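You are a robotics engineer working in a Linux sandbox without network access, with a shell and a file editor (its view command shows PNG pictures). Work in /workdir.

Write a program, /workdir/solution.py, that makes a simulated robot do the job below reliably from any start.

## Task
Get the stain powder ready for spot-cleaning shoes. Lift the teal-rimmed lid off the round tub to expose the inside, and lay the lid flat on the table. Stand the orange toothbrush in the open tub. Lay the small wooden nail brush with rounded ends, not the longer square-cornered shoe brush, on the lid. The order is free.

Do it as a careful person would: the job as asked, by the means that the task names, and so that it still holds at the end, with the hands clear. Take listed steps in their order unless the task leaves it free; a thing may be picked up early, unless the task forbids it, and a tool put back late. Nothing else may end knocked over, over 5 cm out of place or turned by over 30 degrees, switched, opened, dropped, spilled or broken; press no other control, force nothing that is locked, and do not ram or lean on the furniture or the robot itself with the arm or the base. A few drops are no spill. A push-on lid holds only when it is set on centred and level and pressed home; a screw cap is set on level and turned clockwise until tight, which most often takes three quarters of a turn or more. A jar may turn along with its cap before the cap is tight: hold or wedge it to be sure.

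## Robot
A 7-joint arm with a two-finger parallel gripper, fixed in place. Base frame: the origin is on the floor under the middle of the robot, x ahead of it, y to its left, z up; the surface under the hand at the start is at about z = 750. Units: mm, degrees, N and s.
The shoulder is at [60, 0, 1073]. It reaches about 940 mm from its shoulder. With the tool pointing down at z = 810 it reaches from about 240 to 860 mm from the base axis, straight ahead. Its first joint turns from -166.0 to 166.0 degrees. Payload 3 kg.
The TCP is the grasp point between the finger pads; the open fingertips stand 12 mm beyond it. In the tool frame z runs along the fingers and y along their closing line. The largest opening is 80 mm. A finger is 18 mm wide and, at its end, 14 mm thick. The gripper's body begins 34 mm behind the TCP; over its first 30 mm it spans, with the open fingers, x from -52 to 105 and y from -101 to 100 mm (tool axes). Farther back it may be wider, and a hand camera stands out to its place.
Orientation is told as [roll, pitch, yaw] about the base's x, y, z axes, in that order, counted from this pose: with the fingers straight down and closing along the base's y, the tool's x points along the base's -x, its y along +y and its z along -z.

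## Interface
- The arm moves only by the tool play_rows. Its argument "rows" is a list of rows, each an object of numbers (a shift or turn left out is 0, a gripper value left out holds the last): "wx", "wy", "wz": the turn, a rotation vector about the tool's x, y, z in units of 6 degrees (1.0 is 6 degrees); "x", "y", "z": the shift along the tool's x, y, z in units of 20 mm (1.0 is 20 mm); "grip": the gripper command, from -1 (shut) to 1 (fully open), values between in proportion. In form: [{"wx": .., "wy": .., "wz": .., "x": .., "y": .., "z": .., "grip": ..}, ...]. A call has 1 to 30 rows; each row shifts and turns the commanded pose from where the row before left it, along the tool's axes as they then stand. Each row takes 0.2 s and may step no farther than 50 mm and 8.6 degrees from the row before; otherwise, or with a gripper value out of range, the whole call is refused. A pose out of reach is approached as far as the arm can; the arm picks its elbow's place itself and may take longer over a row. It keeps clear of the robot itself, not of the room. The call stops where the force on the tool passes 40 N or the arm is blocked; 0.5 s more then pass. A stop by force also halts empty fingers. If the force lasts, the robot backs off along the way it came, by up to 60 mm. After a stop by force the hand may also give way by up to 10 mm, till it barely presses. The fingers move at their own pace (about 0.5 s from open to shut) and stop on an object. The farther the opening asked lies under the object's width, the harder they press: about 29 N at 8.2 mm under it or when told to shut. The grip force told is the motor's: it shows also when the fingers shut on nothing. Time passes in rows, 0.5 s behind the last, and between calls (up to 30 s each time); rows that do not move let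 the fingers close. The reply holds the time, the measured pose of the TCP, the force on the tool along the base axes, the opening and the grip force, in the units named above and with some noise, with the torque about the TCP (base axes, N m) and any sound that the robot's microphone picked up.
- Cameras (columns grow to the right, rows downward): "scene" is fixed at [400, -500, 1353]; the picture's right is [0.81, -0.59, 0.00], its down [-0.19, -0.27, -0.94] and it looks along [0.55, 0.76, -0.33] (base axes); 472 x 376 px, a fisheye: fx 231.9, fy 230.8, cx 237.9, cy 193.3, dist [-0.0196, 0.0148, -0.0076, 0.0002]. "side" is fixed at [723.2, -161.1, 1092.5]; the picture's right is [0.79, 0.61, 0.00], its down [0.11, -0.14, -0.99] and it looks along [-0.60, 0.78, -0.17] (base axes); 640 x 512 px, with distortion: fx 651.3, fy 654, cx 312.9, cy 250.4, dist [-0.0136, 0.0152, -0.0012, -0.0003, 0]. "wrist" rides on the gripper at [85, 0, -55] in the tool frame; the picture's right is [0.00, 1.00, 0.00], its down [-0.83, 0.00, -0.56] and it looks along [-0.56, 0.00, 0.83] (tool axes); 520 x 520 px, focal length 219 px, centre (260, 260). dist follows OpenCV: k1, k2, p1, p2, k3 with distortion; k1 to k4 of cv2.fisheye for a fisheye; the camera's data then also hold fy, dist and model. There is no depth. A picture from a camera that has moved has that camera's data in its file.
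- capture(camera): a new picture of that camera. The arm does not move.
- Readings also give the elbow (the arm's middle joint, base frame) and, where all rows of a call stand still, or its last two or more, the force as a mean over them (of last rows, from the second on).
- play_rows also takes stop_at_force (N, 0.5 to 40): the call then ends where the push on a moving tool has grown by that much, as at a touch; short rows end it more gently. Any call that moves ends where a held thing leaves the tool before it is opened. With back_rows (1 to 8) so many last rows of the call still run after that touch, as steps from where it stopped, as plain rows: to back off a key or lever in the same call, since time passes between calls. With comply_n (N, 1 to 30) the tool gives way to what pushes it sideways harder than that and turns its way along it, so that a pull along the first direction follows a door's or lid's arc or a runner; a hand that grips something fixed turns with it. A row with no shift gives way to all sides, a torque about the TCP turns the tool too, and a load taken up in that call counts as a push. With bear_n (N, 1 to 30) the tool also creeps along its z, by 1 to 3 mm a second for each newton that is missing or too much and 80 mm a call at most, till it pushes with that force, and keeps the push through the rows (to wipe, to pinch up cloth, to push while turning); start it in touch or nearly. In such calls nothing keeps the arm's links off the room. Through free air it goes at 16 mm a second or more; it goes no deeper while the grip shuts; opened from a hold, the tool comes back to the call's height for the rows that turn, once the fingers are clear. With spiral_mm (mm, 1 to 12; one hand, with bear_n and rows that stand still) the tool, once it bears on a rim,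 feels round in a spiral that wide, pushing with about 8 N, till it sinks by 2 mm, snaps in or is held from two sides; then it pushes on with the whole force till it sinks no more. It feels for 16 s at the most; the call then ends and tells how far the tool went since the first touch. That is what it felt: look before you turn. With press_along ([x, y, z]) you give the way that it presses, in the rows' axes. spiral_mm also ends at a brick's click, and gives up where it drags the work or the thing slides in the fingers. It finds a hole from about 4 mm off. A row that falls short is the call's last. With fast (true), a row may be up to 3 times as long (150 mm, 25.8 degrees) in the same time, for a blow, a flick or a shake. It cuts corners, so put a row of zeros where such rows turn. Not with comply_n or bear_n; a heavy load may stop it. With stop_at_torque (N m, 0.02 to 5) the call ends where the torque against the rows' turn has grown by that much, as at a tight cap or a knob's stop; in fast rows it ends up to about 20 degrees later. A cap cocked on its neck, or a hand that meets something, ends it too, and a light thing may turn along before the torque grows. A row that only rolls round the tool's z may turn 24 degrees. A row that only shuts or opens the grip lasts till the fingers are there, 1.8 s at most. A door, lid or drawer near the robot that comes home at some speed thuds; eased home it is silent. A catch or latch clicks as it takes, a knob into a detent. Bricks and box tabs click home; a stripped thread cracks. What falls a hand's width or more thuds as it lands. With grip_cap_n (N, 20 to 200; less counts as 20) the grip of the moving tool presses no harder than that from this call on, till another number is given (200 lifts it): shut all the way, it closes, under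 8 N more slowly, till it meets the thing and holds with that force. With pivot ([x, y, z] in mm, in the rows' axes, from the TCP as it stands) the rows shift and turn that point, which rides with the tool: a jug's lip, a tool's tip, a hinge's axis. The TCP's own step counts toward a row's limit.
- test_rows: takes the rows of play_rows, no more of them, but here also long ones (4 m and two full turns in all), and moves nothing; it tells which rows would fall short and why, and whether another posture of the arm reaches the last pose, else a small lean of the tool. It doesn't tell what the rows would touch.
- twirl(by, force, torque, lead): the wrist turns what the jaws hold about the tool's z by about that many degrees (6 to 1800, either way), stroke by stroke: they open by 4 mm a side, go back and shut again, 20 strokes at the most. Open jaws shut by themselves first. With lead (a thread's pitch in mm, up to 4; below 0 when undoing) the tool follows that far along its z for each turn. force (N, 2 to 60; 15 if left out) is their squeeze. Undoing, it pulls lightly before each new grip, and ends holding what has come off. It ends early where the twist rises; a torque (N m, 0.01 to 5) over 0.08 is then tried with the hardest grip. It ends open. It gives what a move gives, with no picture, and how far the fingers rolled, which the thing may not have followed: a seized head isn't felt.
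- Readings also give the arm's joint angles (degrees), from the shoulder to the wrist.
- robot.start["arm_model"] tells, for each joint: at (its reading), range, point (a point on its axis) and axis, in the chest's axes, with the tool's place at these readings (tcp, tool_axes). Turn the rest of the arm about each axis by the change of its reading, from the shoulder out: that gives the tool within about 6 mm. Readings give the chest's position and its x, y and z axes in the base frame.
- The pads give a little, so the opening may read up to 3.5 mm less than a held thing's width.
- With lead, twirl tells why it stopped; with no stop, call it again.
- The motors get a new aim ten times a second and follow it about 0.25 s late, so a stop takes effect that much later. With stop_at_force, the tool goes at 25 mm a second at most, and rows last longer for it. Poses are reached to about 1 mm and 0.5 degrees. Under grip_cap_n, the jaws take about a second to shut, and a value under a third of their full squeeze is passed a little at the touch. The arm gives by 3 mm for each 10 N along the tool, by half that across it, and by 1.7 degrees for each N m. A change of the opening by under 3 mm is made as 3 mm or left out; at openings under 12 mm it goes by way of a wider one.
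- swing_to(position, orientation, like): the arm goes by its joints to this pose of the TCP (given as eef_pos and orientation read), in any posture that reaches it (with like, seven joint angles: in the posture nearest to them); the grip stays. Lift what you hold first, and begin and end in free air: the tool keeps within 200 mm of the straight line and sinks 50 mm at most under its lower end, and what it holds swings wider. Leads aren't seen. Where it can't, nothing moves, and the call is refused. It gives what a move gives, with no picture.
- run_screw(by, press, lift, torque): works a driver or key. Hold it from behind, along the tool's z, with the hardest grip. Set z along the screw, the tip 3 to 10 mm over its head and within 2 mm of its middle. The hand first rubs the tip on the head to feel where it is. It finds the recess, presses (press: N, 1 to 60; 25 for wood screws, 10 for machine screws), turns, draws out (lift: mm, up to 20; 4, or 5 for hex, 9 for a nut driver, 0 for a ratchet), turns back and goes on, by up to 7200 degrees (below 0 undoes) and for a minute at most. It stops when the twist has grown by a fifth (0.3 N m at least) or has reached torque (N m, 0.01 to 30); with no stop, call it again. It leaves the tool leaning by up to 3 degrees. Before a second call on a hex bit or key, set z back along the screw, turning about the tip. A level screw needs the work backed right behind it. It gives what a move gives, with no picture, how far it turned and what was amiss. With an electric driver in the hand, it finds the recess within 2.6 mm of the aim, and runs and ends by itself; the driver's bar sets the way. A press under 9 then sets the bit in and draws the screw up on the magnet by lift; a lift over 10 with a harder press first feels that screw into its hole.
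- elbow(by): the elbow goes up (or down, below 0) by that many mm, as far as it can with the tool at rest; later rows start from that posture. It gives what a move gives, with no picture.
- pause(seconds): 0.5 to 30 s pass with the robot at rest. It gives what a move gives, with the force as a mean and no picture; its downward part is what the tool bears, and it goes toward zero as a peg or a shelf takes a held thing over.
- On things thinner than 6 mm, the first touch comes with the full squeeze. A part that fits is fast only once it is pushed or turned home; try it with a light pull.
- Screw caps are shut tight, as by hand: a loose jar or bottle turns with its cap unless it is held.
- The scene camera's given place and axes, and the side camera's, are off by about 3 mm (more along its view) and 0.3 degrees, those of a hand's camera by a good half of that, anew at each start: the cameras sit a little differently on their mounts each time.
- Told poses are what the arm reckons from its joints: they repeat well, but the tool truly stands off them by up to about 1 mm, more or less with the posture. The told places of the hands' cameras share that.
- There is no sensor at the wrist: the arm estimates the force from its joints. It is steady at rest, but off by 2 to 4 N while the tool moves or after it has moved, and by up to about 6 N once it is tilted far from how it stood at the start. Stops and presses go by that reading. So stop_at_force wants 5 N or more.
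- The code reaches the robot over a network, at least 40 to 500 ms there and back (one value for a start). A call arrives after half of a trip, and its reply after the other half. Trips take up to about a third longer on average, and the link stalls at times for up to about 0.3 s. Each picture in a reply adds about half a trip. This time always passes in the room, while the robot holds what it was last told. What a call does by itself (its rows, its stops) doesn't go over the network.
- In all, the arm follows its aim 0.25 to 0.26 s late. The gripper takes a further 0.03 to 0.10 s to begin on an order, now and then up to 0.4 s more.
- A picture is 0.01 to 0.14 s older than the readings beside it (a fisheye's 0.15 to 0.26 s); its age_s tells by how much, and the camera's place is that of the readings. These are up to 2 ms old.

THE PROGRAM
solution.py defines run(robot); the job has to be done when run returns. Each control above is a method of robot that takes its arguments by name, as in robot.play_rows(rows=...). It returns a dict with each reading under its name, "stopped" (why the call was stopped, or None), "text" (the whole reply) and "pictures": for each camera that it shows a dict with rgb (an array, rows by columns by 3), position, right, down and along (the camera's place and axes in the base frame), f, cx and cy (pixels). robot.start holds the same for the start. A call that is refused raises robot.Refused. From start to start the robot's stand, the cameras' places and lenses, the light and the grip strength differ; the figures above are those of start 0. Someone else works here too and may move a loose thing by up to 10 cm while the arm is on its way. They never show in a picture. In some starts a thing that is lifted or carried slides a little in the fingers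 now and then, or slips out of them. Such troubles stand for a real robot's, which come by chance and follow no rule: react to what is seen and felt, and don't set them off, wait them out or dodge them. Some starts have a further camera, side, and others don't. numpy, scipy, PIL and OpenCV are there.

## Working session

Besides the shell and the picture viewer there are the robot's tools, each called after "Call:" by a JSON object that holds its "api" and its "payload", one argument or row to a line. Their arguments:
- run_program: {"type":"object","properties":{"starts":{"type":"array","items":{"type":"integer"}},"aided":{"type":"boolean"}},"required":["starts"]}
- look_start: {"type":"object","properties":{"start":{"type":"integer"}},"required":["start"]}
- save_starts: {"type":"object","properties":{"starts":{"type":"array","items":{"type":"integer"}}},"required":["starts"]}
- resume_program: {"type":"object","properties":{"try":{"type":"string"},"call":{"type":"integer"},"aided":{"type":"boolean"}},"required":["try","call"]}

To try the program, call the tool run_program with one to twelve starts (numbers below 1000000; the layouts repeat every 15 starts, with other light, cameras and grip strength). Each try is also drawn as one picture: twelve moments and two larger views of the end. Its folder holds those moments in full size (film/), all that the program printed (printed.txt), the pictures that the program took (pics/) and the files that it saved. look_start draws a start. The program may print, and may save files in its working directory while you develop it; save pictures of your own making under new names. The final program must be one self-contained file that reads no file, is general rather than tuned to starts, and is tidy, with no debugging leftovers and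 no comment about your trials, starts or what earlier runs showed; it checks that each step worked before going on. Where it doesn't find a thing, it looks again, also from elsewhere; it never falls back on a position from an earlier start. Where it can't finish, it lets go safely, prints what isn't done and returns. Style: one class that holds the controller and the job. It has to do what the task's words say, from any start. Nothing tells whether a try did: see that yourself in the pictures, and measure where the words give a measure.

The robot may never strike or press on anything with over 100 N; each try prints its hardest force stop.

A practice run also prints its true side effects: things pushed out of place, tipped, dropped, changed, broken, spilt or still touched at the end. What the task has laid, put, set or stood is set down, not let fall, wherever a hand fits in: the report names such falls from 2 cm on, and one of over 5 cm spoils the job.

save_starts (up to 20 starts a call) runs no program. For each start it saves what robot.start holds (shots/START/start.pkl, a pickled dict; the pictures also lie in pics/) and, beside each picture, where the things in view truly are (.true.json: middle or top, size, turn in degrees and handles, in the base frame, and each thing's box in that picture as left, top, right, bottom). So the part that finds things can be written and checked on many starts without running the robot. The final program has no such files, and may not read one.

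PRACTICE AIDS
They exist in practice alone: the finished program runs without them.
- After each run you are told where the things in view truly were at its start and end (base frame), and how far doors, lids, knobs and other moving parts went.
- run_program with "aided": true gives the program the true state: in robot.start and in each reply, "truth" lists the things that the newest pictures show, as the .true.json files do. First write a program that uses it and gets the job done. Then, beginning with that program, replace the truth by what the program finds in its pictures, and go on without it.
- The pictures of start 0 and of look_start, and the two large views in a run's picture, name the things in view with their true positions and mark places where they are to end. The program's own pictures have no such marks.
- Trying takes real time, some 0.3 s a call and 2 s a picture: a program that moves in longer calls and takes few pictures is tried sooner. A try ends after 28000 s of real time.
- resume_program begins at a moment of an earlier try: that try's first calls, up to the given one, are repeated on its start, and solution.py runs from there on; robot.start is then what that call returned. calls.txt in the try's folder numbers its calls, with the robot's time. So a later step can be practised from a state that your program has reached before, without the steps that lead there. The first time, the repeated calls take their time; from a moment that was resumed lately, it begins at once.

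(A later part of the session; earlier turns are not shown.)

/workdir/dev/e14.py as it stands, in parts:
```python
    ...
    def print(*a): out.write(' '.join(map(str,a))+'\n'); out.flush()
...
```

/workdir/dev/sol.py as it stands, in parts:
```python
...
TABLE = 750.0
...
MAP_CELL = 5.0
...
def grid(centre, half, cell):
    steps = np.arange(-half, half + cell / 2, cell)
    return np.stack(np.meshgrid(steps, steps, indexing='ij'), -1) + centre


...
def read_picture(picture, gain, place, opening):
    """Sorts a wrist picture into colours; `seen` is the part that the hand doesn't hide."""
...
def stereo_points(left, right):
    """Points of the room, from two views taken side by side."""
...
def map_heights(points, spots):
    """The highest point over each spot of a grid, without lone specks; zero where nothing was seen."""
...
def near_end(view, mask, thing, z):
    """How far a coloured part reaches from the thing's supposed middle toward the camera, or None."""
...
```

```bash
cd /workdir; cut -c1-210 runs/032_start3/log.txt | sed 's/ q \[.*//' | head -135
```

```text
1 swing_to_w:374 1.8 [330,451,1110,0,34,0] w 80.2  tub[180,570,813] y0 t0 tooth[380,450,758] y0 t0 nail[360,580,767] y0 t0 lid[180,570,874] y0 t0  
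2 survey:398 2.8 [330,450,1110,0,34,0] w 80.2  tub[180,570,813] y0 t0 tooth[380,450,758] y0 t0 nail[360,580,767] y0 t0 lid[180,570,874] y0 t0  
3 survey:401 4.4 [263,430,1142,0,18,0] w 80.2  tub[180,570,813] y0 t0 tooth[380,450,758] y0 t0 nail[360,580,767] y0 t0 lid[180,570,874] y0 t0  
4 survey:401 5.4 [264,430,1141,0,18,0] w 80.2  tub[180,570,813] y0 t0 tooth[380,450,758] y0 t0 nail[360,580,767] y0 t0 lid[180,570,874] y0 t0  
5 survey:402 PIC my_00_survey  tub[180,570,813] y0 t0 tooth[380,450,758] y0 t0 nail[360,580,767] y0 t0 lid[180,570,874] y0 t0
6 survey:401 7.4 [263,510,1142,0,18,0] w 80.2  tub[180,570,813] y0 t0 tooth[380,450,758] y0 t0 nail[360,580,767] y0 t0 lid[180,570,874] y0 t0  
7 survey:402 PIC my_01_survey  tub[180,570,813] y0 t0 tooth[380,450,758] y0 t0 nail[360,580,767] y0 t0 lid[180,570,874] y0 t0
8 hover_over:450 10.2 [242,568,1080,0,0,0] w 80.2  tub[180,570,813] y0 t0 tooth[380,450,758] y0 t0 nail[360,580,767] y0 t0 lid[180,570,874] y0 t0  
9 hover_over:450 11.4 [242,568,1034,0,0,0] w 80.2  tub[180,570,813] y0 t0 tooth[380,450,758] y0 t0 nail[360,580,767] y0 t0 lid[180,570,874] y0 t0  
10 hover_over:451 PIC my_02_hover_over  tub[180,570,813] y0 t0 tooth[380,450,758] y0 t0 nail[360,580,767] y0 t0 lid[180,570,874] y0 t0
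11 take_off_l:537 13.3 [243,568,1033,0,0,0] w 0.0  tub[180,570,813] y0 t0 tooth[380,450,758] y0 t0 nail[360,580,767] y0 t0 lid[180,570,874] y0 t0  
12 take_off_l:538 15.9 [283,527,1025,0,0,67] w 0.0  tub[180,570,813] y0 t0 tooth[380,450,758] y0 t0 nail[360,580,767] y0 t0 lid[180,570,874] y0 t0  
13 take_off_l:539 19.1 [284,526,975,85,0,67] w 0.0  tub[180,570,813] y0 t0 tooth[380,450,758] y0 t0 nail[360,580,767] y0 t0 lid[180,570,874] y0 t0  
14 take_off_l:541 20.9 [255,538,893,85,0,67] w 0.0  tub[180,570,813] y0 t0 tooth[380,450,758] y0 t0 nail[360,580,767] y0 t0 lid[180,570,874] y0 t0  
15 take_off_l:542 23.5 [255,538,852,85,0,67] w 0.0  tub[180,570,813] y0 t0 tooth[380,450,758] y0 t0 nail[360,580,767] y0 t0 lid[180,570,874] y0 t0  
16 pry_lid:495 25.7 [238,546,852,85,0,67] w 0.0  tub[178,571,813] y0 t0 tooth[380,450,758] y0 t0 nail[360,580,767] y0 t0 lid[178,571,874] y0 t0  
17 pry_lid:496 27.6 [236,546,858,90,0,67] w 0.0  tub[178,571,814] y0 t2 tooth[380,450,758] y0 t0 nail[360,580,767] y0 t0 lid[177,571,875] y0 t2  
18 pry_lid:499 28.8 [237,546,860,90,0,67] w 12.2  tub[177,571,813] y1 t0 tooth[380,450,758] y0 t0 nail[360,580,767] y0 t0 lid[177,571,880] y1 t7  ['heard: pop']
19 pry_lid:500 30.0 [237,546,860,90,0,67] w 0.0  tub[177,571,813] y1 t0 tooth[380,450,758] y0 t0 nail[360,580,767] y0 t0 lid[177,571,877] y1 t2  
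20 pry_lid:501 31.8 [251,540,859,90,0,67] w 0.0  tub[177,571,813] y1 t0 tooth[380,450,758] y0 t0 nail[360,580,767] y0 t0 lid[177,571,875] y1 t0  
21 take_off_l:544 33.2 [262,535,880,90,0,67] w 0.0  tub[177,571,813] y1 t0 tooth[380,450,758] y0 t0 nail[360,580,767] y0 t0 lid[177,571,875] y1 t0  
22 pinch_lid:506 34.4 [262,535,880,90,0,67] w 36.1  tub[177,571,813] y1 t0 tooth[380,450,758] y0 t0 nail[360,580,767] y0 t0 lid[177,571,875] y1 t0  
23 pinch_lid:507 37.2 [236,546,880,90,0,67] w 36.1  tub[177,571,813] y1 t0 tooth[380,450,758] y0 t0 nail[360,580,767] y0 t0 lid[177,571,875] y1 t0  
24 pinch_lid:508 38.7 [236,546,880,90,0,67] w 8.4  tub[176,571,813] y1 t0 tooth[380,450,758] y0 t0 nail[360,580,767] y0 t0 lid[176,572,877] y1 t4  
25 take_off_l:549 39.9 [236,547,888,90,0,67] w 8.4  tub[176,572,813] y1 t0 tooth[380,450,758] y0 t0 nail[360,580,767] y0 t0 lid[176,572,886] y1 t4  
26 take_off_l:549 41.7 [251,540,888,90,0,67] w 8.4  tub[176,572,813] y1 t0 tooth[380,450,758] y0 t0 nail[360,580,767] y0 t0 lid[191,565,886] y1 t4  
27 take_off_l:549 42.9 [251,540,880,90,0,67] w 8.4  tub[176,572,813] y1 t0 tooth[380,450,758] y0 t0 nail[360,580,767] y0 t0 lid[191,565,880] y1 t0  
28 pinch_lid:506 44.1 [251,540,880,90,0,67] w 39.5  tub[176,572,813] y1 t0 tooth[380,450,758] y0 t0 nail[360,580,767] y0 t0 lid[192,565,878] y1 t7  
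29 pinch_lid:507 45.9 [238,546,880,90,0,67] w 39.5  tub[176,572,813] y1 t0 tooth[380,450,758] y0 t0 nail[360,580,767] y0 t0 lid[192,565,878] y1 t7  
30 pinch_lid:508 47.1 [238,546,880,90,0,67] w 8.7  tub[176,572,813] y1 t0 tooth[380,450,758] y0 t0 nail[360,580,767] y0 t0 lid[191,565,880] y1 t0  
31 take_off_l:552 48.9 [238,546,902,90,0,67] w 8.7  tub[176,572,813] y1 t0 tooth[380,450,758] y0 t0 nail[360,580,767] y0 t0 lid[190,565,902] y1 t1  
32 lay_lid:560 51.2 [230,388,902,90,0,67] w 9.1  tub[176,572,813] y1 t0 tooth[380,450,758] y0 t0 nail[360,580,767] y0 t0 lid[184,408,887] y0 t18  
33 lay_lid:561 53.2 [195,403,860,44,0,67] w 9.1  tub[176,572,813] y1 t0 tooth[380,450,758] y0 t0 nail[360,580,767] y0 t0 lid[175,413,814] y20 t64  
34 lay_lid:563 55.1 [196,403,848,44,0,67] w 8.7  tub[176,572,813] y1 t0 tooth[380,450,758] y0 t0 nail[360,580,767] y0 t0 lid[174,413,802] y19 t63 stopped in row 6: the force on the tool changed by as much a  q 
35 lay_lid:564 56.5 [196,403,848,44,0,67] w 80.2  tub[176,572,813] y1 t0 tooth[380,450,758] y0 t0 nail[360,580,767] y0 t0 lid[188,407,792] y7 t44  
36 lay_lid:565 60.0 [203,399,799,44,0,67] w 80.2  tub[176,572,813] y1 t0 tooth[380,450,758] y0 t0 nail[360,580,767] y0 t0 lid[198,402,766] y0 t12  
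37 lay_lid:566 62.6 [226,390,799,44,0,67] w 80.2  tub[176,572,813] y1 t0 tooth[380,450,758] y0 t0 nail[360,580,767] y0 t0 lid[213,396,766] y0 t11  
38 survey:398 63.6 [226,390,799,44,0,67] w 80.2  tub[176,572,813] y1 t0 tooth[380,450,758] y0 t0 nail[360,580,767] y0 t0 lid[213,396,766] y0 t11  
39 survey:401 66.8 [227,390,1080,44,0,67] w 80.2  tub[176,572,813] y1 t0 tooth[380,450,758] y0 t0 nail[360,580,767] y0 t0 lid[170,420,755] y127 t180  
40 survey:401 71.0 [265,430,1141,0,18,0] w 80.2  tub[176,572,813] y1 t0 tooth[380,450,758] y0 t0 nail[360,580,767] y0 t0 lid[170,420,755] y127 t180  
41 survey:401 72.0 [265,429,1141,0,18,0] w 80.2  tub[176,572,813] y1 t0 tooth[380,450,758] y0 t0 nail[360,580,767] y0 t0 lid[170,420,755] y127 t180  
42 survey:402 PIC my_03_survey  tub[176,572,813] y1 t0 tooth[380,450,758] y0 t0 nail[360,580,767] y0 t0 lid[170,420,755] y127 t180
43 survey:401 73.7 [264,511,1142,0,18,0] w 80.2  tub[176,572,813] y1 t0 tooth[380,450,758] y0 t0 nail[360,580,767] y0 t0 lid[170,420,755] y127 t180  
44 survey:402 PIC my_04_survey  tub[176,572,813] y1 t0 tooth[380,450,758] y0 t0 nail[360,580,767] y0 t0 lid[170,420,755] y127 t180
45 pick_up:596 76.1 [264,510,1142,0,18,0] w 60.0  tub[176,572,813] y1 t0 tooth[380,450,758] y0 t0 nail[360,580,767] y0 t0 lid[170,420,755] y127 t180  
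46 pick_up:597 77.9 [360,577,1079,0,0,2] w 60.0  tub[176,572,813] y1 t0 tooth[380,450,758] y0 t0 nail[360,580,767] y0 t0 lid[170,420,755] y127 t180  
47 pick_up:597 80.7 [360,578,843,0,0,2] w 60.0  tub[176,572,813] y1 t0 tooth[380,450,758] y0 t0 nail[360,580,767] y0 t0 lid[170,420,755] y127 t180  
48 pick_up:599 PIC my_05_pick_up  tub[176,572,813] y1 t0 tooth[380,450,758] y0 t0 nail[360,580,767] y0 t0 lid[170,420,755] y127 t180
49 pick_up:605 82.2 [360,580,843,0,0,0] w 60.0  tub[176,572,813] y1 t0 tooth[380,450,758] y0 t0 nail[360,580,767] y0 t0 lid[170,420,755] y127 t180  
50 pick_up:599 PIC my_06_pick_up  tub[176,572,813] y1 t0 tooth[380,450,758] y0 t0 nail[360,580,767] y0 t0 lid[170,420,755] y127 t180
51 pick_up:605 83.6 [361,580,843,0,0,0] w 60.0  tub[176,572,813] y1 t0 tooth[380,450,758] y0 t0 nail[360,580,767] y0 t0 lid[170,420,755] y127 t180  
52 pick_up:610 87.3 [361,579,774,0,0,0] w 60.0  tub[176,572,813] y1 t0 tooth[380,450,758] y0 t0 nail[360,580,767] y0 t0 lid[170,420,755] y127 t180  
53 pick_up:611 88.5 [361,579,774,0,0,0] w 35.7  tub[176,572,813] y1 t0 tooth[380,450,758] y0 t0 nail[360,579,767] y0 t0 lid[170,420,755] y127 t180  
54 pick_up:616 PIC my_07_pick_up  tub[176,572,813] y1 t0 tooth[380,450,758] y0 t0 nail[360,579,767] y0 t0 lid[170,420,755] y127 t180
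55 pick_up:617 90.3 [361,579,804,0,0,0] w 36.5  tub[176,572,813] y1 t0 tooth[380,450,758] y0 t0 nail[356,568,772] y8 t37 lid[170,420,755] y127 t180  
56 hover_over:450 91.2 [361,580,811,0,0,0] w 0.0  tub[176,572,813] y1 t0 tooth[380,450,758] y0 t0 nail[355,583,767] y6 t0 lid[170,420,755] y127 t180 stopped in row 1: the held thing left the tool; the commande 
PRINT Trouble: stopped in row 1: the held thing left the tool; the commanded pose is now the measured one
57 recover:388 93.1 [361,579,846,0,0,0] w 0.0  tub[176,572,813] y1 t0 tooth[380,450,758] y0 t0 nail[355,583,767] y6 t0 lid[170,420,755] y127 t180  
58 survey:398 94.7 [361,579,846,0,0,0] w 80.2  tub[176,572,813] y1 t0 tooth[380,450,758] y0 t0 nail[355,583,767] y6 t0 lid[170,420,755] y127 t180  
59 survey:401 97.5 [361,579,1081,0,0,0] w 80.2  tub[176,572,813] y1 t0 tooth[380,450,758] y0 t0 nail[355,583,767] y6 t0 lid[170,420,755] y127 t180  
60 survey:401 99.8 [264,428,1142,0,18,0] w 80.2  tub[176,572,813] y1 t0 tooth[380,450,758] y0 t0 nail[355,583,767] y6 t0 lid[170,420,755] y127 t180  
61 survey:401 100.8 [264,429,1142,0,18,0] w 80.2  tub[176,572,813] y1 t0 tooth[380,450,758] y0 t0 nail[355,583,767] y6 t0 lid[170,420,755] y127 t180  
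62 survey:402 PIC my_08_survey  tub[176,572,813] y1 t0 tooth[380,450,758] y0 t0 nail[355,583,767] y6 t0 lid[170,420,755] y127 t180
63 survey:401 102.4 [265,510,1142,0,18,0] w 80.2  tub[176,572,813] y1 t0 tooth[380,450,758] y0 t0 nail[355,583,767] y6 t0 lid[170,420,755] y127 t180  
64 survey:402 PIC my_09_survey  tub[176,572,813] y1 t0 tooth[380,450,758] y0 t0 nail[355,583,767] y6 t0 lid[170,420,755] y127 t180
65 pick_up:596 104.8 [264,510,1142,0,18,0] w 60.0  tub[176,572,813] y1 t0 tooth[380,450,758] y0 t0 nail[355,583,767] y6 t0 lid[170,420,755] y127 t180  
66 pick_up:597 110.8 [356,579,1080,0,0,-172] w 60.0  tub[176,572,813] y1 t0 tooth[380,450,758] y0 t0 nail[355,583,767] y6 t0 lid[170,420,755] y127 t180  
67 pick_up:597 113.6 [357,580,843,0,0,-173] w 60.0  tub[176,572,813] y1 t0 tooth[380,450,758] y0 t0 nail[355,583,767] y6 t0 lid[170,420,755] y127 t180  
68 pick_up:599 PIC my_10_pick_up  tub[176,572,813] y1 t0 tooth[380,450,758] y0 t0 nail[355,583,767] y6 t0 lid[170,420,755] y127 t180
69 pick_up:605 115.1 [354,585,844,0,0,-175] w 60.0  tub[176,572,813] y1 t0 tooth[380,450,758] y0 t0 nail[355,583,767] y6 t0 lid[170,420,755] y127 t180  
70 pick_up:599 PIC my_11_pick_up  tub[176,572,813] y1 t0 tooth[380,450,758] y0 t0 nail[355,583,767] y6 t0 lid[170,420,755] y127 t180
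71 pick_up:605 116.8 [354,585,844,0,0,-175] w 60.0  tub[176,572,813] y1 t0 tooth[380,450,758] y0 t0 nail[355,583,767] y6 t0 lid[170,420,755] y127 t180  
72 pick_up:610 120.6 [354,586,774,0,0,-175] w 60.0  tub[176,572,813] y1 t0 tooth[380,450,758] y0 t0 nail[355,583,767] y6 t0 lid[170,420,755] y127 t180  
73 pick_up:611 122.3 [354,586,775,0,0,-175] w 35.7  tub[176,572,813] y1 t0 tooth[380,450,758] y0 t0 nail[355,586,767] y5 t0 lid[170,420,755] y127 t180  
74 pick_up:616 PIC my_12_pick_up  tub[176,572,813] y1 t0 tooth[380,450,758] y0 t0 nail[355,586,767] y5 t0 lid[170,420,755] y127 t180
75 pick_up:617 124.2 [355,585,805,0,0,-175] w 35.7  tub[176,572,813] y1 t0 tooth[380,450,758] y0 t0 nail[355,585,797] y5 t0 lid[170,420,755] y127 t180  
76 hover_over:450 127.3 [355,585,1080,0,0,-175] w 35.3  tub[176,572,813] y1 t0 tooth[380,450,758] y0 t0 nail[354,585,1072] y5 t0 lid[170,420,755] y127 t180  
77 hover_over:450 130.1 [112,414,1079,0,0,-175] w 35.3  tub[176,572,813] y1 t0 tooth[380,450,758] y0 t0 nail[112,414,1071] y5 t0 lid[170,420,755] y127 t180  
78 hover_over:450 131.9 [112,414,974,0,0,-175] w 35.3  tub[176,572,813] y1 t0 tooth[380,450,758] y0 t0 nail[113,414,966] y5 t0 lid[170,420,755] y127 t180  
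79 hover_over:451 PIC my_13_hover_over  tub[176,572,813] y1 t0 tooth[380,450,758] y0 t0 nail[113,414,966] y5 t0 lid[170,420,755] y127 t180
80 lay_nail_b:642 134.3 [170,423,974,0,0,-142] w 35.3  tub[176,572,813] y1 t0 tooth[380,450,758] y0 t0 nail[170,423,966] y38 t0 lid[170,420,755] y127 t180  
81 set_down:622 136.7 [170,423,814,0,0,-142] w 35.3  tub[176,572,813] y1 t0 tooth[380,450,758] y0 t0 nail[170,424,805] y37 t0 lid[170,420,755] y127 t180  
82 set_down:624 139.9 [171,423,778,0,0,-142] w 35.3  tub[176,572,813] y1 t0 tooth[380,450,758] y0 t0 nail[171,424,770] y37 t0 lid[170,420,755] y127 t180  
83 set_down:627 141.1 [171,424,778,0,0,-142] w 59.7  tub[176,572,813] y1 t0 tooth[380,450,758] y0 t0 nail[171,424,770] y37 t0 lid[170,420,755] y127 t180  
84 set_down:628 142.7 [171,423,838,0,0,-143] w 59.7  tub[176,572,813] y1 t0 tooth[380,450,758] y0 t0 nail[171,424,770] y37 t0 lid[170,420,755] y127 t180  
85 survey:398 144.0 [171,423,838,0,0,-142] w 79.4  tub[176,572,813] y1 t0 tooth[380,450,758] y0 t0 nail[171,424,770] y37 t0 lid[170,420,755] y127 t180  
86 survey:401 146.8 [171,423,1080,0,0,-142] w 79.4  tub[176,572,813] y1 t0 tooth[380,450,758] y0 t0 nail[171,424,770] y37 t0 lid[170,420,755] y127 t180  
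87 survey:401 153.6 [264,430,1141,0,18,0] w 79.4  tub[176,572,813] y1 t0 tooth[380,450,758] y0 t0 nail[171,424,770] y37 t0 lid[170,420,755] y127 t180  
88 survey:401 154.6 [264,430,1141,0,18,0] w 79.4  tub[176,572,813] y1 t0 tooth[380,450,758] y0 t0 nail[171,424,770] y37 t0 lid[170,420,755] y127 t180  
89 survey:402 PIC my_14_survey  tub[176,572,813] y1 t0 tooth[380,450,758] y0 t0 nail[171,424,770] y37 t0 lid[170,420,755] y127 t180
90 survey:401 156.3 [264,509,1141,0,18,0] w 79.4  tub[176,572,813] y1 t0 tooth[380,450,758] y0 t0 nail[171,424,770] y37 t0 lid[170,420,755] y127 t180  
91 survey:402 PIC my_15_survey  tub[176,572,813] y1 t0 tooth[380,450,758] y0 t0 nail[171,424,770] y37 t0 lid[170,420,755] y127 t180
92 pick_up:596 158.4 [264,509,1141,0,18,0] w 39.5  tub[176,572,813] y1 t0 tooth[380,450,758] y0 t0 nail[171,424,770] y37 t0 lid[170,420,755] y127 t180  
93 pick_up:597 160.3 [314,449,1080,0,0,-1] w 39.5  tub[176,572,813] y1 t0 tooth[380,450,758] y0 t0 nail[171,424,770] y37 t0 lid[170,420,755] y127 t180  
94 pick_up:597 163.1 [313,450,829,0,0,-1] w 39.5  tub[176,572,813] y1 t0 tooth[380,450,758] y0 t0 nail[171,424,770] y37 t0 lid[170,420,755] y127 t180  
95 pick_up:599 PIC my_16_pick_up  tub[176,572,813] y1 t0 tooth[380,450,758] y0 t0 nail[171,424,770] y37 t0 lid[170,420,755] y127 t180
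96 pick_up:605 164.6 [315,449,830,0,0,0] w 39.5  tub[176,572,813] y1 t0 tooth[380,450,758] y0 t0 nail[171,424,770] y37 t0 lid[170,420,755] y127 t180  
97 pick_up:599 PIC my_17_pick_up  tub[176,572,813] y1 t0 tooth[380,450,758] y0 t0 nail[171,424,770] y37 t0 lid[170,420,755] y127 t180
98 pick_up:605 166.1 [315,449,830,0,0,0] w 39.5  tub[176,572,813] y1 t0 tooth[380,450,758] y0 t0 nail[171,424,770] y37 t0 lid[170,420,755] y127 t180  
99 pick_up:607 169.5 [314,449,768,0,0,0] w 39.5  tub[176,572,813] y1 t0 tooth[380,450,758] y0 t0 nail[171,424,770] y37 t0 lid[170,420,755] y127 t180  
100 pick_up:608 171.4 [314,449,763,0,0,0] w 39.5  tub[176,572,813] y1 t0 tooth[380,450,758] y0 t0 nail[171,424,770] y37 t0 lid[170,420,755] y127 t180 stopped in row 5: the force on the tool changed by as much a
101 pick_up:611 172.6 [314,449,763,0,0,0] w 13.7  tub[176,572,813] y1 t0 tooth[380,449,759] y1 t4 nail[171,424,770] y37 t0 lid[170,420,755] y127 t180  
102 pick_up:616 PIC my_18_pick_up  tub[176,572,813] y1 t0 tooth[380,449,759] y1 t4 nail[171,424,770] y37 t0 lid[170,420,755] y127 t180
103 pick_up:617 174.5 [314,449,793,0,0,0] w 13.7  tub[176,572,813] y1 t0 tooth[380,449,788] y0 t4 nail[171,424,770] y37 t0 lid[170,420,755] y127 t180  
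PRINT Trouble: the toothbrush is not held as planned
104 recover:383 177.7 [314,448,1080,0,0,0] w 13.7  tub[176,572,813] y1 t0 tooth[380,449,1076] y0 t4 nail[171,424,770] y37 t0 lid[170,420,755] y127 t180  
105 recover:383 178.7 [314,448,1080,0,0,0] w 13.7  tub[176,572,813] y1 t0 tooth[380,449,1076] y0 t4 nail[171,424,770] y37 t0 lid[170,420,755] y127 t180  
106 recover:383 181.9 [314,448,802,0,0,0] w 13.7  tub[176,572,813] y1 t0 tooth[380,448,798] y0 t2 nail[171,424,770] y37 t0 lid[170,420,755] y127 t180  
107 recover:384 185.7 [314,449,763,0,0,0] w 13.7  tub[176,572,813] y1 t0 tooth[380,448,759] y0 t2 nail[171,424,770] y37 t0 lid[170,420,755] y127 t180 stopped in row 15: the force on the tool passed its limit at
PRINT Trouble while withdrawing: stopped in row 15: the force on the tool passed its limit at 40 N (the readings are from after the stop); the commanded pose is now the measured one
108 survey:398 187.1 [314,449,763,0,0,0] w 80.2  tub[176,572,813] y1 t0 tooth[380,449,758] y0 t0 nail[171,424,770] y37 t0 lid[170,420,755] y127 t180  
109 survey:401 190.5 [315,449,1080,0,0,0] w 80.2  tub[176,572,813] y1 t0 tooth[380,449,758] y0 t0 nail[171,424,770] y37 t0 lid[170,420,755] y127 t180  
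110 survey:401 191.9 [264,430,1141,0,18,0] w 80.2  tub[176,572,813] y1 t0 tooth[380,449,758] y0 t0 nail[171,424,770] y37 t0 lid[170,420,755] y127 t180  
111 survey:401 192.9 [264,430,1141,0,18,0] w 80.2  tub[176,572,813] y1 t0 tooth[380,449,758] y0 t0 nail[171,424,770] y37 t0 lid[170,420,755] y127 t180  
112 survey:402 PIC my_19_survey  tub[176,572,813] y1 t0 tooth[380,449,758] y0 t0 nail[171,424,770] y37 t0 lid[170,420,755] y127 t180
113 survey:401 194.8 [264,510,1142,0,18,0] w 80.2  tub[176,572,813] y1 t0 tooth[380,449,758] y0 t0 nail[171,424,770] y37 t0 lid[170,420,755] y127 t180  
114 survey:402 PIC my_20_survey  tub[176,572,813] y1 t0 tooth[380,449,758] y0 t0 nail[171,424,770] y37 t0 lid[170,420,755] y127 t180
115 pick_up:596 197.1 [264,510,1142,0,18,0] w 39.9  tub[176,572,813] y1 t0 tooth[380,449,758] y0 t0 nail[171,424,770] y37 t0 lid[170,420,755] y127 t180  
116 pick_up:597 198.7 [314,448,1080,0,0,0] w 39.9  tub[176,572,813] y1 t0 tooth[380,449,758] y0 t0 nail[171,424,770] y37 t0 lid[170,420,755] y127 t180  
117 pick_up:597 201.5 [313,448,829,0,0,0] w 39.9  tub[176,572,813] y1 t0 tooth[387,415,758] y-1 t1 nail[171,424,770] y37 t0 lid[170,420,755] y127 t180  
118 pick_up:599 PIC my_21_pick_up  tub[176,572,813] y1 t0 tooth[392,368,758] y-17 t1 nail[171,424,770] y37 t0 lid[170,420,755] y127 t180
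PRINT Trouble: the toothbrush is no longer where it was
119 recover:383 204.8 [314,447,1080,0,0,0] w 39.9  tub[176,572,813] y1 t0 tooth[393,361,758] y-20 t0 nail[171,424,770] y37 t0 lid[170,420,755] y127 t180  
120 recover:383 205.8 [315,449,1080,0,0,0] w 39.9  tub[176,572,813] y1 t0 tooth[393,361,758] y-20 t0 nail[171,424,770] y37 t0 lid[170,420,755] y127 t180  
121 recover:383 209.0 [314,449,802,0,0,0] w 39.9  tub[176,572,813] y1 t0 tooth[393,361,758] y-20 t0 nail[171,424,770] y37 t0 lid[170,420,755] y127 t180  
122 recover:384 212.9 [315,448,763,0,0,0] w 39.9  tub[176,572,813] y1 t0 tooth[393,361,758] y-20 t0 nail[171,424,770] y37 t0 lid[170,420,755] y127 t180 stopped in row 15: the force on the tool changed by as muc
123 recover:385 213.9 [315,448,763,0,0,0] w 39.9  tub[176,572,813] y1 t0 tooth[393,361,758] y-20 t0 nail[171,424,770] y37 t0 lid[170,420,755] y127 t180  
124 recover:388 215.8 [314,448,798,0,0,0] w 39.9  tub[176,572,813] y1 t0 tooth[393,361,758] y-20 t0 nail[171,424,770] y37 t0 lid[170,420,755] y127 t180  
125 survey:398 217.0 [314,448,798,0,0,0] w 80.2  tub[176,572,813] y1 t0 tooth[393,361,758] y-20 t0 nail[171,424,770] y37 t0 lid[170,420,755] y127 t180  
126 survey:401 220.2 [314,449,1080,0,0,0] w 80.2  tub[176,572,813] y1 t0 tooth[393,361,758] y-20 t0 nail[171,424,770] y37 t0 lid[170,420,755] y127 t180  
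127 survey:401 221.6 [264,430,1142,0,18,0] w 80.2  tub[176,572,813] y1 t0 tooth[393,361,758] y-20 t0 nail[171,424,770] y37 t0 lid[170,420,755] y127 t180  
128 survey:401 222.6 [264,430,1142,0,18,0] w 80.2  tub[176,572,813] y1 t0 tooth[393,361,758] y-20 t0 nail[171,424,770] y37 t0 lid[170,420,755] y127 t180  
129 survey:402 PIC my_22_survey  tub[176,572,813] y1 t0 tooth[393,361,758] y-20 t0 nail[171,424,770] y37 t0 lid[170,420,755] y127 t180
130 survey:401 224.5 [264,511,1141,0,18,0] w 80.2  tub[176,572,813] y1 t0 tooth[393,361,758] y-20 t0 nail[171,424,770] y37 t0 lid[170,420,755] y127 t180  
131 survey:402 PIC my_23_survey  tub[176,572,813] y1 t0 tooth[393,361,758] y-20 t0 nail[171,424,770] y37 t0 lid[170,420,755] y127 t180
```

```bash
cd /workdir; cut -c1-260 runs/032_start3/log.txt | sed 's/ q \[.*//; s/ tub\[[^]]*\] y-\?[0-9]* t[0-9]*//; s/ nail\[[^]]*\] y-\?[0-9]* t[0-9]*//; s/ lid\[[^]]*\] y-\?[0-9]* t[0-9]*//' | sed -n '136,260p' | grep -v survey; grep -h -E '^(lean|touch|w80|down|out) ' runs/024_start1[01]/log.txt | grep -v nail.*nail | head -12 | sed 's/ q \[.*//; s/ nail.*t[0-9]*//' | cut -c1-150
```

```text
132 pick_up:596 226.8 [264,511,1141,0,18,0] w 39.9  tooth[393,361,758] y-20 t0  
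133 pick_up:597 228.8 [329,384,1080,0,0,-20] w 39.9  tooth[393,361,758] y-20 t0  
134 pick_up:597 231.8 [328,383,829,0,0,-20] w 39.9  tooth[393,361,758] y-20 t0  
135 pick_up:599 PIC my_24_pick_up  tooth[393,361,758] y-20 t0
136 pick_up:605 233.2 [330,382,829,0,0,-19] w 39.9  tooth[393,361,758] y-20 t0  
137 pick_up:599 PIC my_25_pick_up  tooth[393,361,758] y-20 t0
138 pick_up:605 234.7 [330,382,830,0,0,-19] w 39.9  tooth[393,361,758] y-20 t0  
139 pick_up:607 238.1 [330,382,769,0,0,-19] w 39.9  tooth[393,361,758] y-20 t0  
140 pick_up:608 240.0 [329,382,763,0,0,-19] w 39.9  tooth[393,361,758] y-20 t0 stopped in row 5: the force on the tool changed by as much a 
141 pick_up:611 241.2 [330,382,763,0,0,-19] w 13.7  tooth[392,360,759] y-19 t6  
142 pick_up:616 PIC my_26_pick_up  tooth[392,360,759] y-19 t6
143 pick_up:617 243.1 [330,382,793,0,0,-19] w 13.7  tooth[393,360,789] y-19 t6  
PRINT Trouble: the toothbrush is not held as planned
144 recover:383 246.2 [331,382,1080,0,0,-19] w 13.7  tooth[394,361,1076] y-19 t6  
145 recover:383 247.3 [330,382,1080,0,0,-19] w 13.7  tooth[394,361,1076] y-19 t6  
146 recover:383 250.5 [330,382,802,0,0,-19] w 13.7  tooth[393,360,798] y-19 t6  
147 recover:384 254.3 [329,382,763,0,0,-19] w 13.7  tooth[392,360,759] y-19 t6 stopped in row 15: the force on the tool passed its limit at 
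PRINT Trouble while withdrawing: stopped in row 15: the force on the tool passed its limit at 40 N (the readings are from after the stop); the commanded pose is now the measured one
155 pick_up:596 266.5 [265,510,1141,0,18,0] w 39.9  tooth[391,358,758] y-19 t13  
156 pick_up:597 268.5 [330,378,1080,0,0,-19] w 39.9  tooth[391,358,758] y-19 t13  
157 pick_up:597 271.3 [329,379,830,0,0,-19] w 39.9  tooth[391,358,758] y-19 t13  
158 pick_up:599 PIC my_29_pick_up  tooth[391,358,758] y-19 t13
159 pick_up:605 272.8 [330,378,830,0,0,-19] w 39.9  tooth[391,358,758] y-19 t13  
160 pick_up:599 PIC my_30_pick_up  tooth[391,358,758] y-19 t13
161 pick_up:605 274.3 [329,379,830,0,0,-19] w 39.9  tooth[391,358,758] y-19 t13  
162 pick_up:607 277.7 [329,379,769,0,0,-19] w 39.9  tooth[391,358,758] y-19 t13  
163 pick_up:608 279.8 [329,380,762,0,0,-19] w 39.9  tooth[391,358,758] y-19 t13 stopped in row 5: the force on the tool changed by as much a 
164 pick_up:611 281.0 [329,379,762,0,0,-19] w 13.7  tooth[392,357,758] y-19 t10  
165 pick_up:616 PIC my_31_pick_up  tooth[392,357,758] y-19 t10
166 pick_up:617 282.9 [329,379,791,0,0,-19] w 13.7  tooth[391,357,787] y-19 t10  
PRINT Trouble: the toothbrush is not held as planned
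167 recover:383 285.3 [329,378,987,0,0,-18] w 0.0  tooth[247,379,761] y21 t60 stopped in row 9: the held thing left the tool; the commande 
PRINT Trouble while withdrawing: stopped in row 9: the held thing left the tool; the commanded pose is now the measured one
175 pick_up:596 296.7 [264,510,1142,0,18,0] w 39.5  tooth[246,382,758] y24 t11  
176 pick_up:597 303.2 [286,402,1080,0,0,-155] w 39.5  tooth[246,382,758] y24 t11  
177 pick_up:597 306.1 [285,403,830,0,0,-154] w 39.5  tooth[246,382,758] y24 t11  
178 pick_up:599 PIC my_34_pick_up  tooth[246,382,758] y24 t11
179 pick_up:605 307.5 [284,407,830,0,0,-154] w 39.5  tooth[246,382,758] y24 t11  
180 pick_up:599 PIC my_35_pick_up  tooth[246,382,758] y24 t11
181 pick_up:605 309.1 [283,408,830,0,0,-154] w 39.5  tooth[246,382,758] y24 t11  
182 pick_up:607 312.5 [284,408,769,0,0,-154] w 39.5  tooth[246,382,758] y24 t11  
183 pick_up:608 314.5 [284,407,762,0,0,-154] w 39.5  tooth[246,382,758] y24 t11 stopped in row 5: the force on the tool changed by as much a 
184 pick_up:611 315.8 [284,407,762,0,0,-154] w 8.0  tooth[244,387,759] y27 t5  
185 pick_up:616 PIC my_36_pick_up  tooth[244,387,759] y27 t5
186 pick_up:617 317.7 [284,407,792,0,0,-154] w 8.0  tooth[243,387,788] y26 t5  
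187 shift_toot:661 319.1 [283,408,872,0,0,-154] w 0.0  tooth[253,393,759] y27 t1 stopped in row 4: the held thing left the tool; the commande 
PRINT Trouble: stopped in row 4: the held thing left the tool; the commanded pose is now the measured one
188 recover:388 321.0 [283,408,907,0,0,-154] w 0.0  tooth[253,393,758] y27 t0  
196 pick_up:596 336.7 [263,510,1141,0,18,0] w 39.9  tooth[253,393,758] y27 t0  
197 pick_up:597 343.4 [292,416,1080,0,0,-150] w 39.9  tooth[253,393,758] y27 t0  
198 pick_up:597 346.2 [291,416,830,0,0,-150] w 39.9  tooth[253,393,758] y27 t0  
199 pick_up:599 PIC my_39_pick_up  tooth[253,393,758] y27 t0
200 pick_up:605 347.7 [289,419,830,0,0,-150] w 39.9  tooth[253,393,758] y27 t0  
201 pick_up:599 PIC my_40_pick_up  tooth[253,393,758] y27 t0
202 pick_up:605 349.1 [289,420,830,0,0,-150] w 39.9  tooth[253,393,758] y27 t0  
203 pick_up:607 352.6 [289,420,769,0,0,-150] w 39.9  tooth[253,393,758] y27 t0  
204 pick_up:608 354.7 [289,420,762,0,0,-150] w 39.9  tooth[253,393,758] y27 t0 stopped in row 5: the force on the tool changed by as much a 
205 pick_up:611 355.9 [289,420,762,0,0,-150] w 7.6  tooth[250,397,758] y31 t11  
206 pick_up:616 PIC my_41_pick_up  tooth[250,397,758] y31 t11
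207 pick_up:617 357.8 [288,420,792,0,0,-150] w 7.6  tooth[250,397,788] y31 t11  
208 shift_toot:661 361.0 [288,420,1080,0,0,-150] w 7.6  tooth[250,396,1076] y30 t11  
209 shift_toot:661 362.8 [412,446,1080,0,0,-150] w 7.6  tooth[373,422,1076] y30 t11  
210 shift_toot:661 365.6 [411,446,855,0,0,-150] w 0.0  tooth[374,430,758] y30 t11 stopped in row 10: the held thing left the tool; the command ['heard: thud']
PRINT Trouble: stopped in row 10: the held thing left the tool; the commanded pose is now the measured one
211 recover:388 367.4 [411,446,889,0,0,-150] w 0.0  tooth[374,430,758] y30 t11  
219 pick_up:596 383.3 [264,510,1142,0,18,0] w 39.9  tooth[374,430,758] y30 t11  
220 pick_up:597 385.5 [315,395,1081,0,0,29] w 39.9  tooth[374,430,758] y30 t11  
221 pick_up:597 388.3 [315,395,830,0,0,29] w 39.9  tooth[374,430,758] y30 t11  
222 pick_up:599 PIC my_44_pick_up  tooth[374,430,758] y30 t11
223 pick_up:605 389.8 [318,396,831,0,0,30] w 39.9  tooth[374,430,758] y30 t11  
224 pick_up:599 PIC my_45_pick_up  tooth[374,430,758] y30 t11
225 pick_up:605 391.3 [318,396,831,0,0,30] w 39.9  tooth[374,430,758] y30 t11  
226 pick_up:607 394.7 [318,396,769,0,0,30] w 39.9  tooth[374,430,758] y30 t11  
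227 pick_up:608 396.6 [318,396,762,0,0,30] w 39.9  tooth[374,430,758] y30 t11 stopped in row 5: the force on the tool passed its limit at  
PRINT Trouble: stopped in row 5: the force on the tool passed its limit at 40 N (the readings are from after the stop); the commanded pose is now the measured one
228 recover:388 398.4 [318,396,797,0,0,30] w 39.9  tooth[374,430,758] y30 t11  
PRINT Done: the lid lies on the table.
PRINT Done: the nail brush lies on the lid.
PRINT NOT done: it is not seen that the toothbrush stands in the tub.
lean    38.7 [22, 443, 844] w 8.3  tub [127, 573, 813] y3 t0 lid [-6, 461, 807] y12 t48  
touch   40.6 [22, 443, 831] w 8.3  tub [127, 573, 813] y3 t0 lid [-6, 461, 794] y12 t48ool changed by 
w80     41.8 [22, 443, 831] w 80.0  tub [127, 573, 813] y3 t0 lid [4, 456, 781] y5 t29  
down    44.2 [29, 439, 799] w 80.0  tub [127, 573, 813] y3 t0 lid [5, 455, 764] y3 t10  
out     46.6 [50, 427, 799] w 80.0  tub [127, 573, 813] y3 t0 lid [6, 455, 755] y3 t0  
down    59.6 [309, 580, 775] w 60.0  tub [127, 573, 813] y3 t0 lid [6, 455, 755] y3 t0  
touch   72.2 [5, 455, 784] w 35.4  tub [127, 573, 813] y3 t0 lid [6, 455, 755] y3 t0ool changed by 
down    85.1 [262, 449, 769] w 40.5  tub [127, 573, 813] y3 t0 lid [6, 455, 755] y3 t0  
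touch   100.1 [88, 595, 914] w 13.6  tub [127, 573, 813] y3 t0 lid [6, 455, 755] y3 t0ool changed b 
lean    49.0 [22, 444, 844] w 8.6  tub [126, 571, 813] y3 t0 lid [-4, 459, 804] y14 t53  
touch   51.1 [21, 443, 836] w 8.6  tub [126, 571, 813] y3 t0 lid [-4, 458, 797] y14 t52ool changed by 
w80     53.0 [21, 443, 836] w 79.9  tub [126, 571, 813] y3 t0 lid [7, 453, 785] y6 t34  
```

```bash
cd /workdir; cat > dev/t3.py <<'E'
import sys,glob,pickle,time; sys.path.insert(0,'/workdir/dev')
from sol import *
np.set_printoptions(precision=1,suppress=True,linewidth=200)
def things(t): return {x['name']:x for x in (t if isinstance(t,list) else t['things'])}
def load(f):
    p,t,l=pickle.load(open(f,'rb'))
    first=pickle.load(open(sorted(glob.glob(f.rsplit('/',1)[0]+'/my_*.pkl'))[0],'rb'))[0]
    w=np.median(first['rgb'][470:515,120:400].reshape(-1,3),0)
    return read_picture(p,(w.mean()/w),np.r_[l['eef_pos'],l['orientation']],l['gripper_width']),things(t)
def pic(run,n): return glob.glob(f'/workdir/runs/{run}*/my_{n:02d}_*.pkl')[0]
def overlay(v):
    o=v.rgb.copy()
    for m,c in ((v.orange,(255,0,0)),(v.wood,(255,255,0)),(v.teal,(0,255,255)),(~v.seen,(255,0,255))):
        o[m&~ndimage.binary_erosion(m)]=c
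    return o[...,::-1]
def hmap(a,b):
    spots=grid(a.position[:2]+(50,40),450,MAP_CELL); h=map_heights(stereo_points(a,b),spots)
    im=cv2.applyColorMap(np.clip((h-720)/180*255,0,255).astype(np.uint8),cv2.COLORMAP_JET); im[h==0]=0
    return cv2.resize(im,(520,520),interpolation=cv2.INTER_NEAREST)
E
cat > /tmp/a.py <<'E'
import sys; sys.path.insert(0,'/workdir/dev')
from t3 import *
L=lambda n: load(pic('032',n))
ims=[overlay(L(1)[0]),hmap(L(0)[0],L(1)[0]),hmap(L(14)[0],L(15)[0]),overlay(L(7)[0]),overlay(L(18)[0]),overlay(L(15)[0])]
cv2.imwrite('/tmp/m.png',np.vstack([np.hstack(ims[:3]),np.hstack(ims[3:])]))
for n in (18,26,31):
    v,T=L(n); t=T['toothbrush']; th=SimpleNamespace(at=np.array(t['centre'][:2]),heading=t['yaw'])
    print(n,near_end(v,v.orange,th,TABLE+13),t)
for n in (7,12):
    v,T=L(n); t=T['nail brush']; th=SimpleNamespace(at=np.array(t['centre'][:2]),heading=t['yaw'])
    print(n,near_end(v,v.wood,th,TABLE+34))
E
python /tmp/a.py
```

```text
18 None {'name': 'toothbrush', 'centre': [380.0, 449.0, 759.0], 'size': [190.0, 15.0, 17.0], 'yaw': 1.0, 'tilt': 4, 'foot_top_z': [750.0, 768.0], 'handles': [[342.0, 448.0, 755.0]]}
26 None {'name': 'toothbrush', 'centre': [392.0, 360.0, 759.0], 'size': [190.0, 15.0, 17.0], 'yaw': -19.0, 'tilt': 6, 'foot_top_z': [749.0, 768.0], 'handles': [[356.0, 372.0, 755.0]]}
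31 None {'name': 'toothbrush', 'centre': [392.0, 357.0, 758.0], 'size': [190.0, 15.0, 17.0], 'yaw': -19.0, 'tilt': 10, 'foot_top_z': [749.0, 768.0], 'handles': [[356.0, 370.0, 754.0]]}
7 56.0
12 52.0
```

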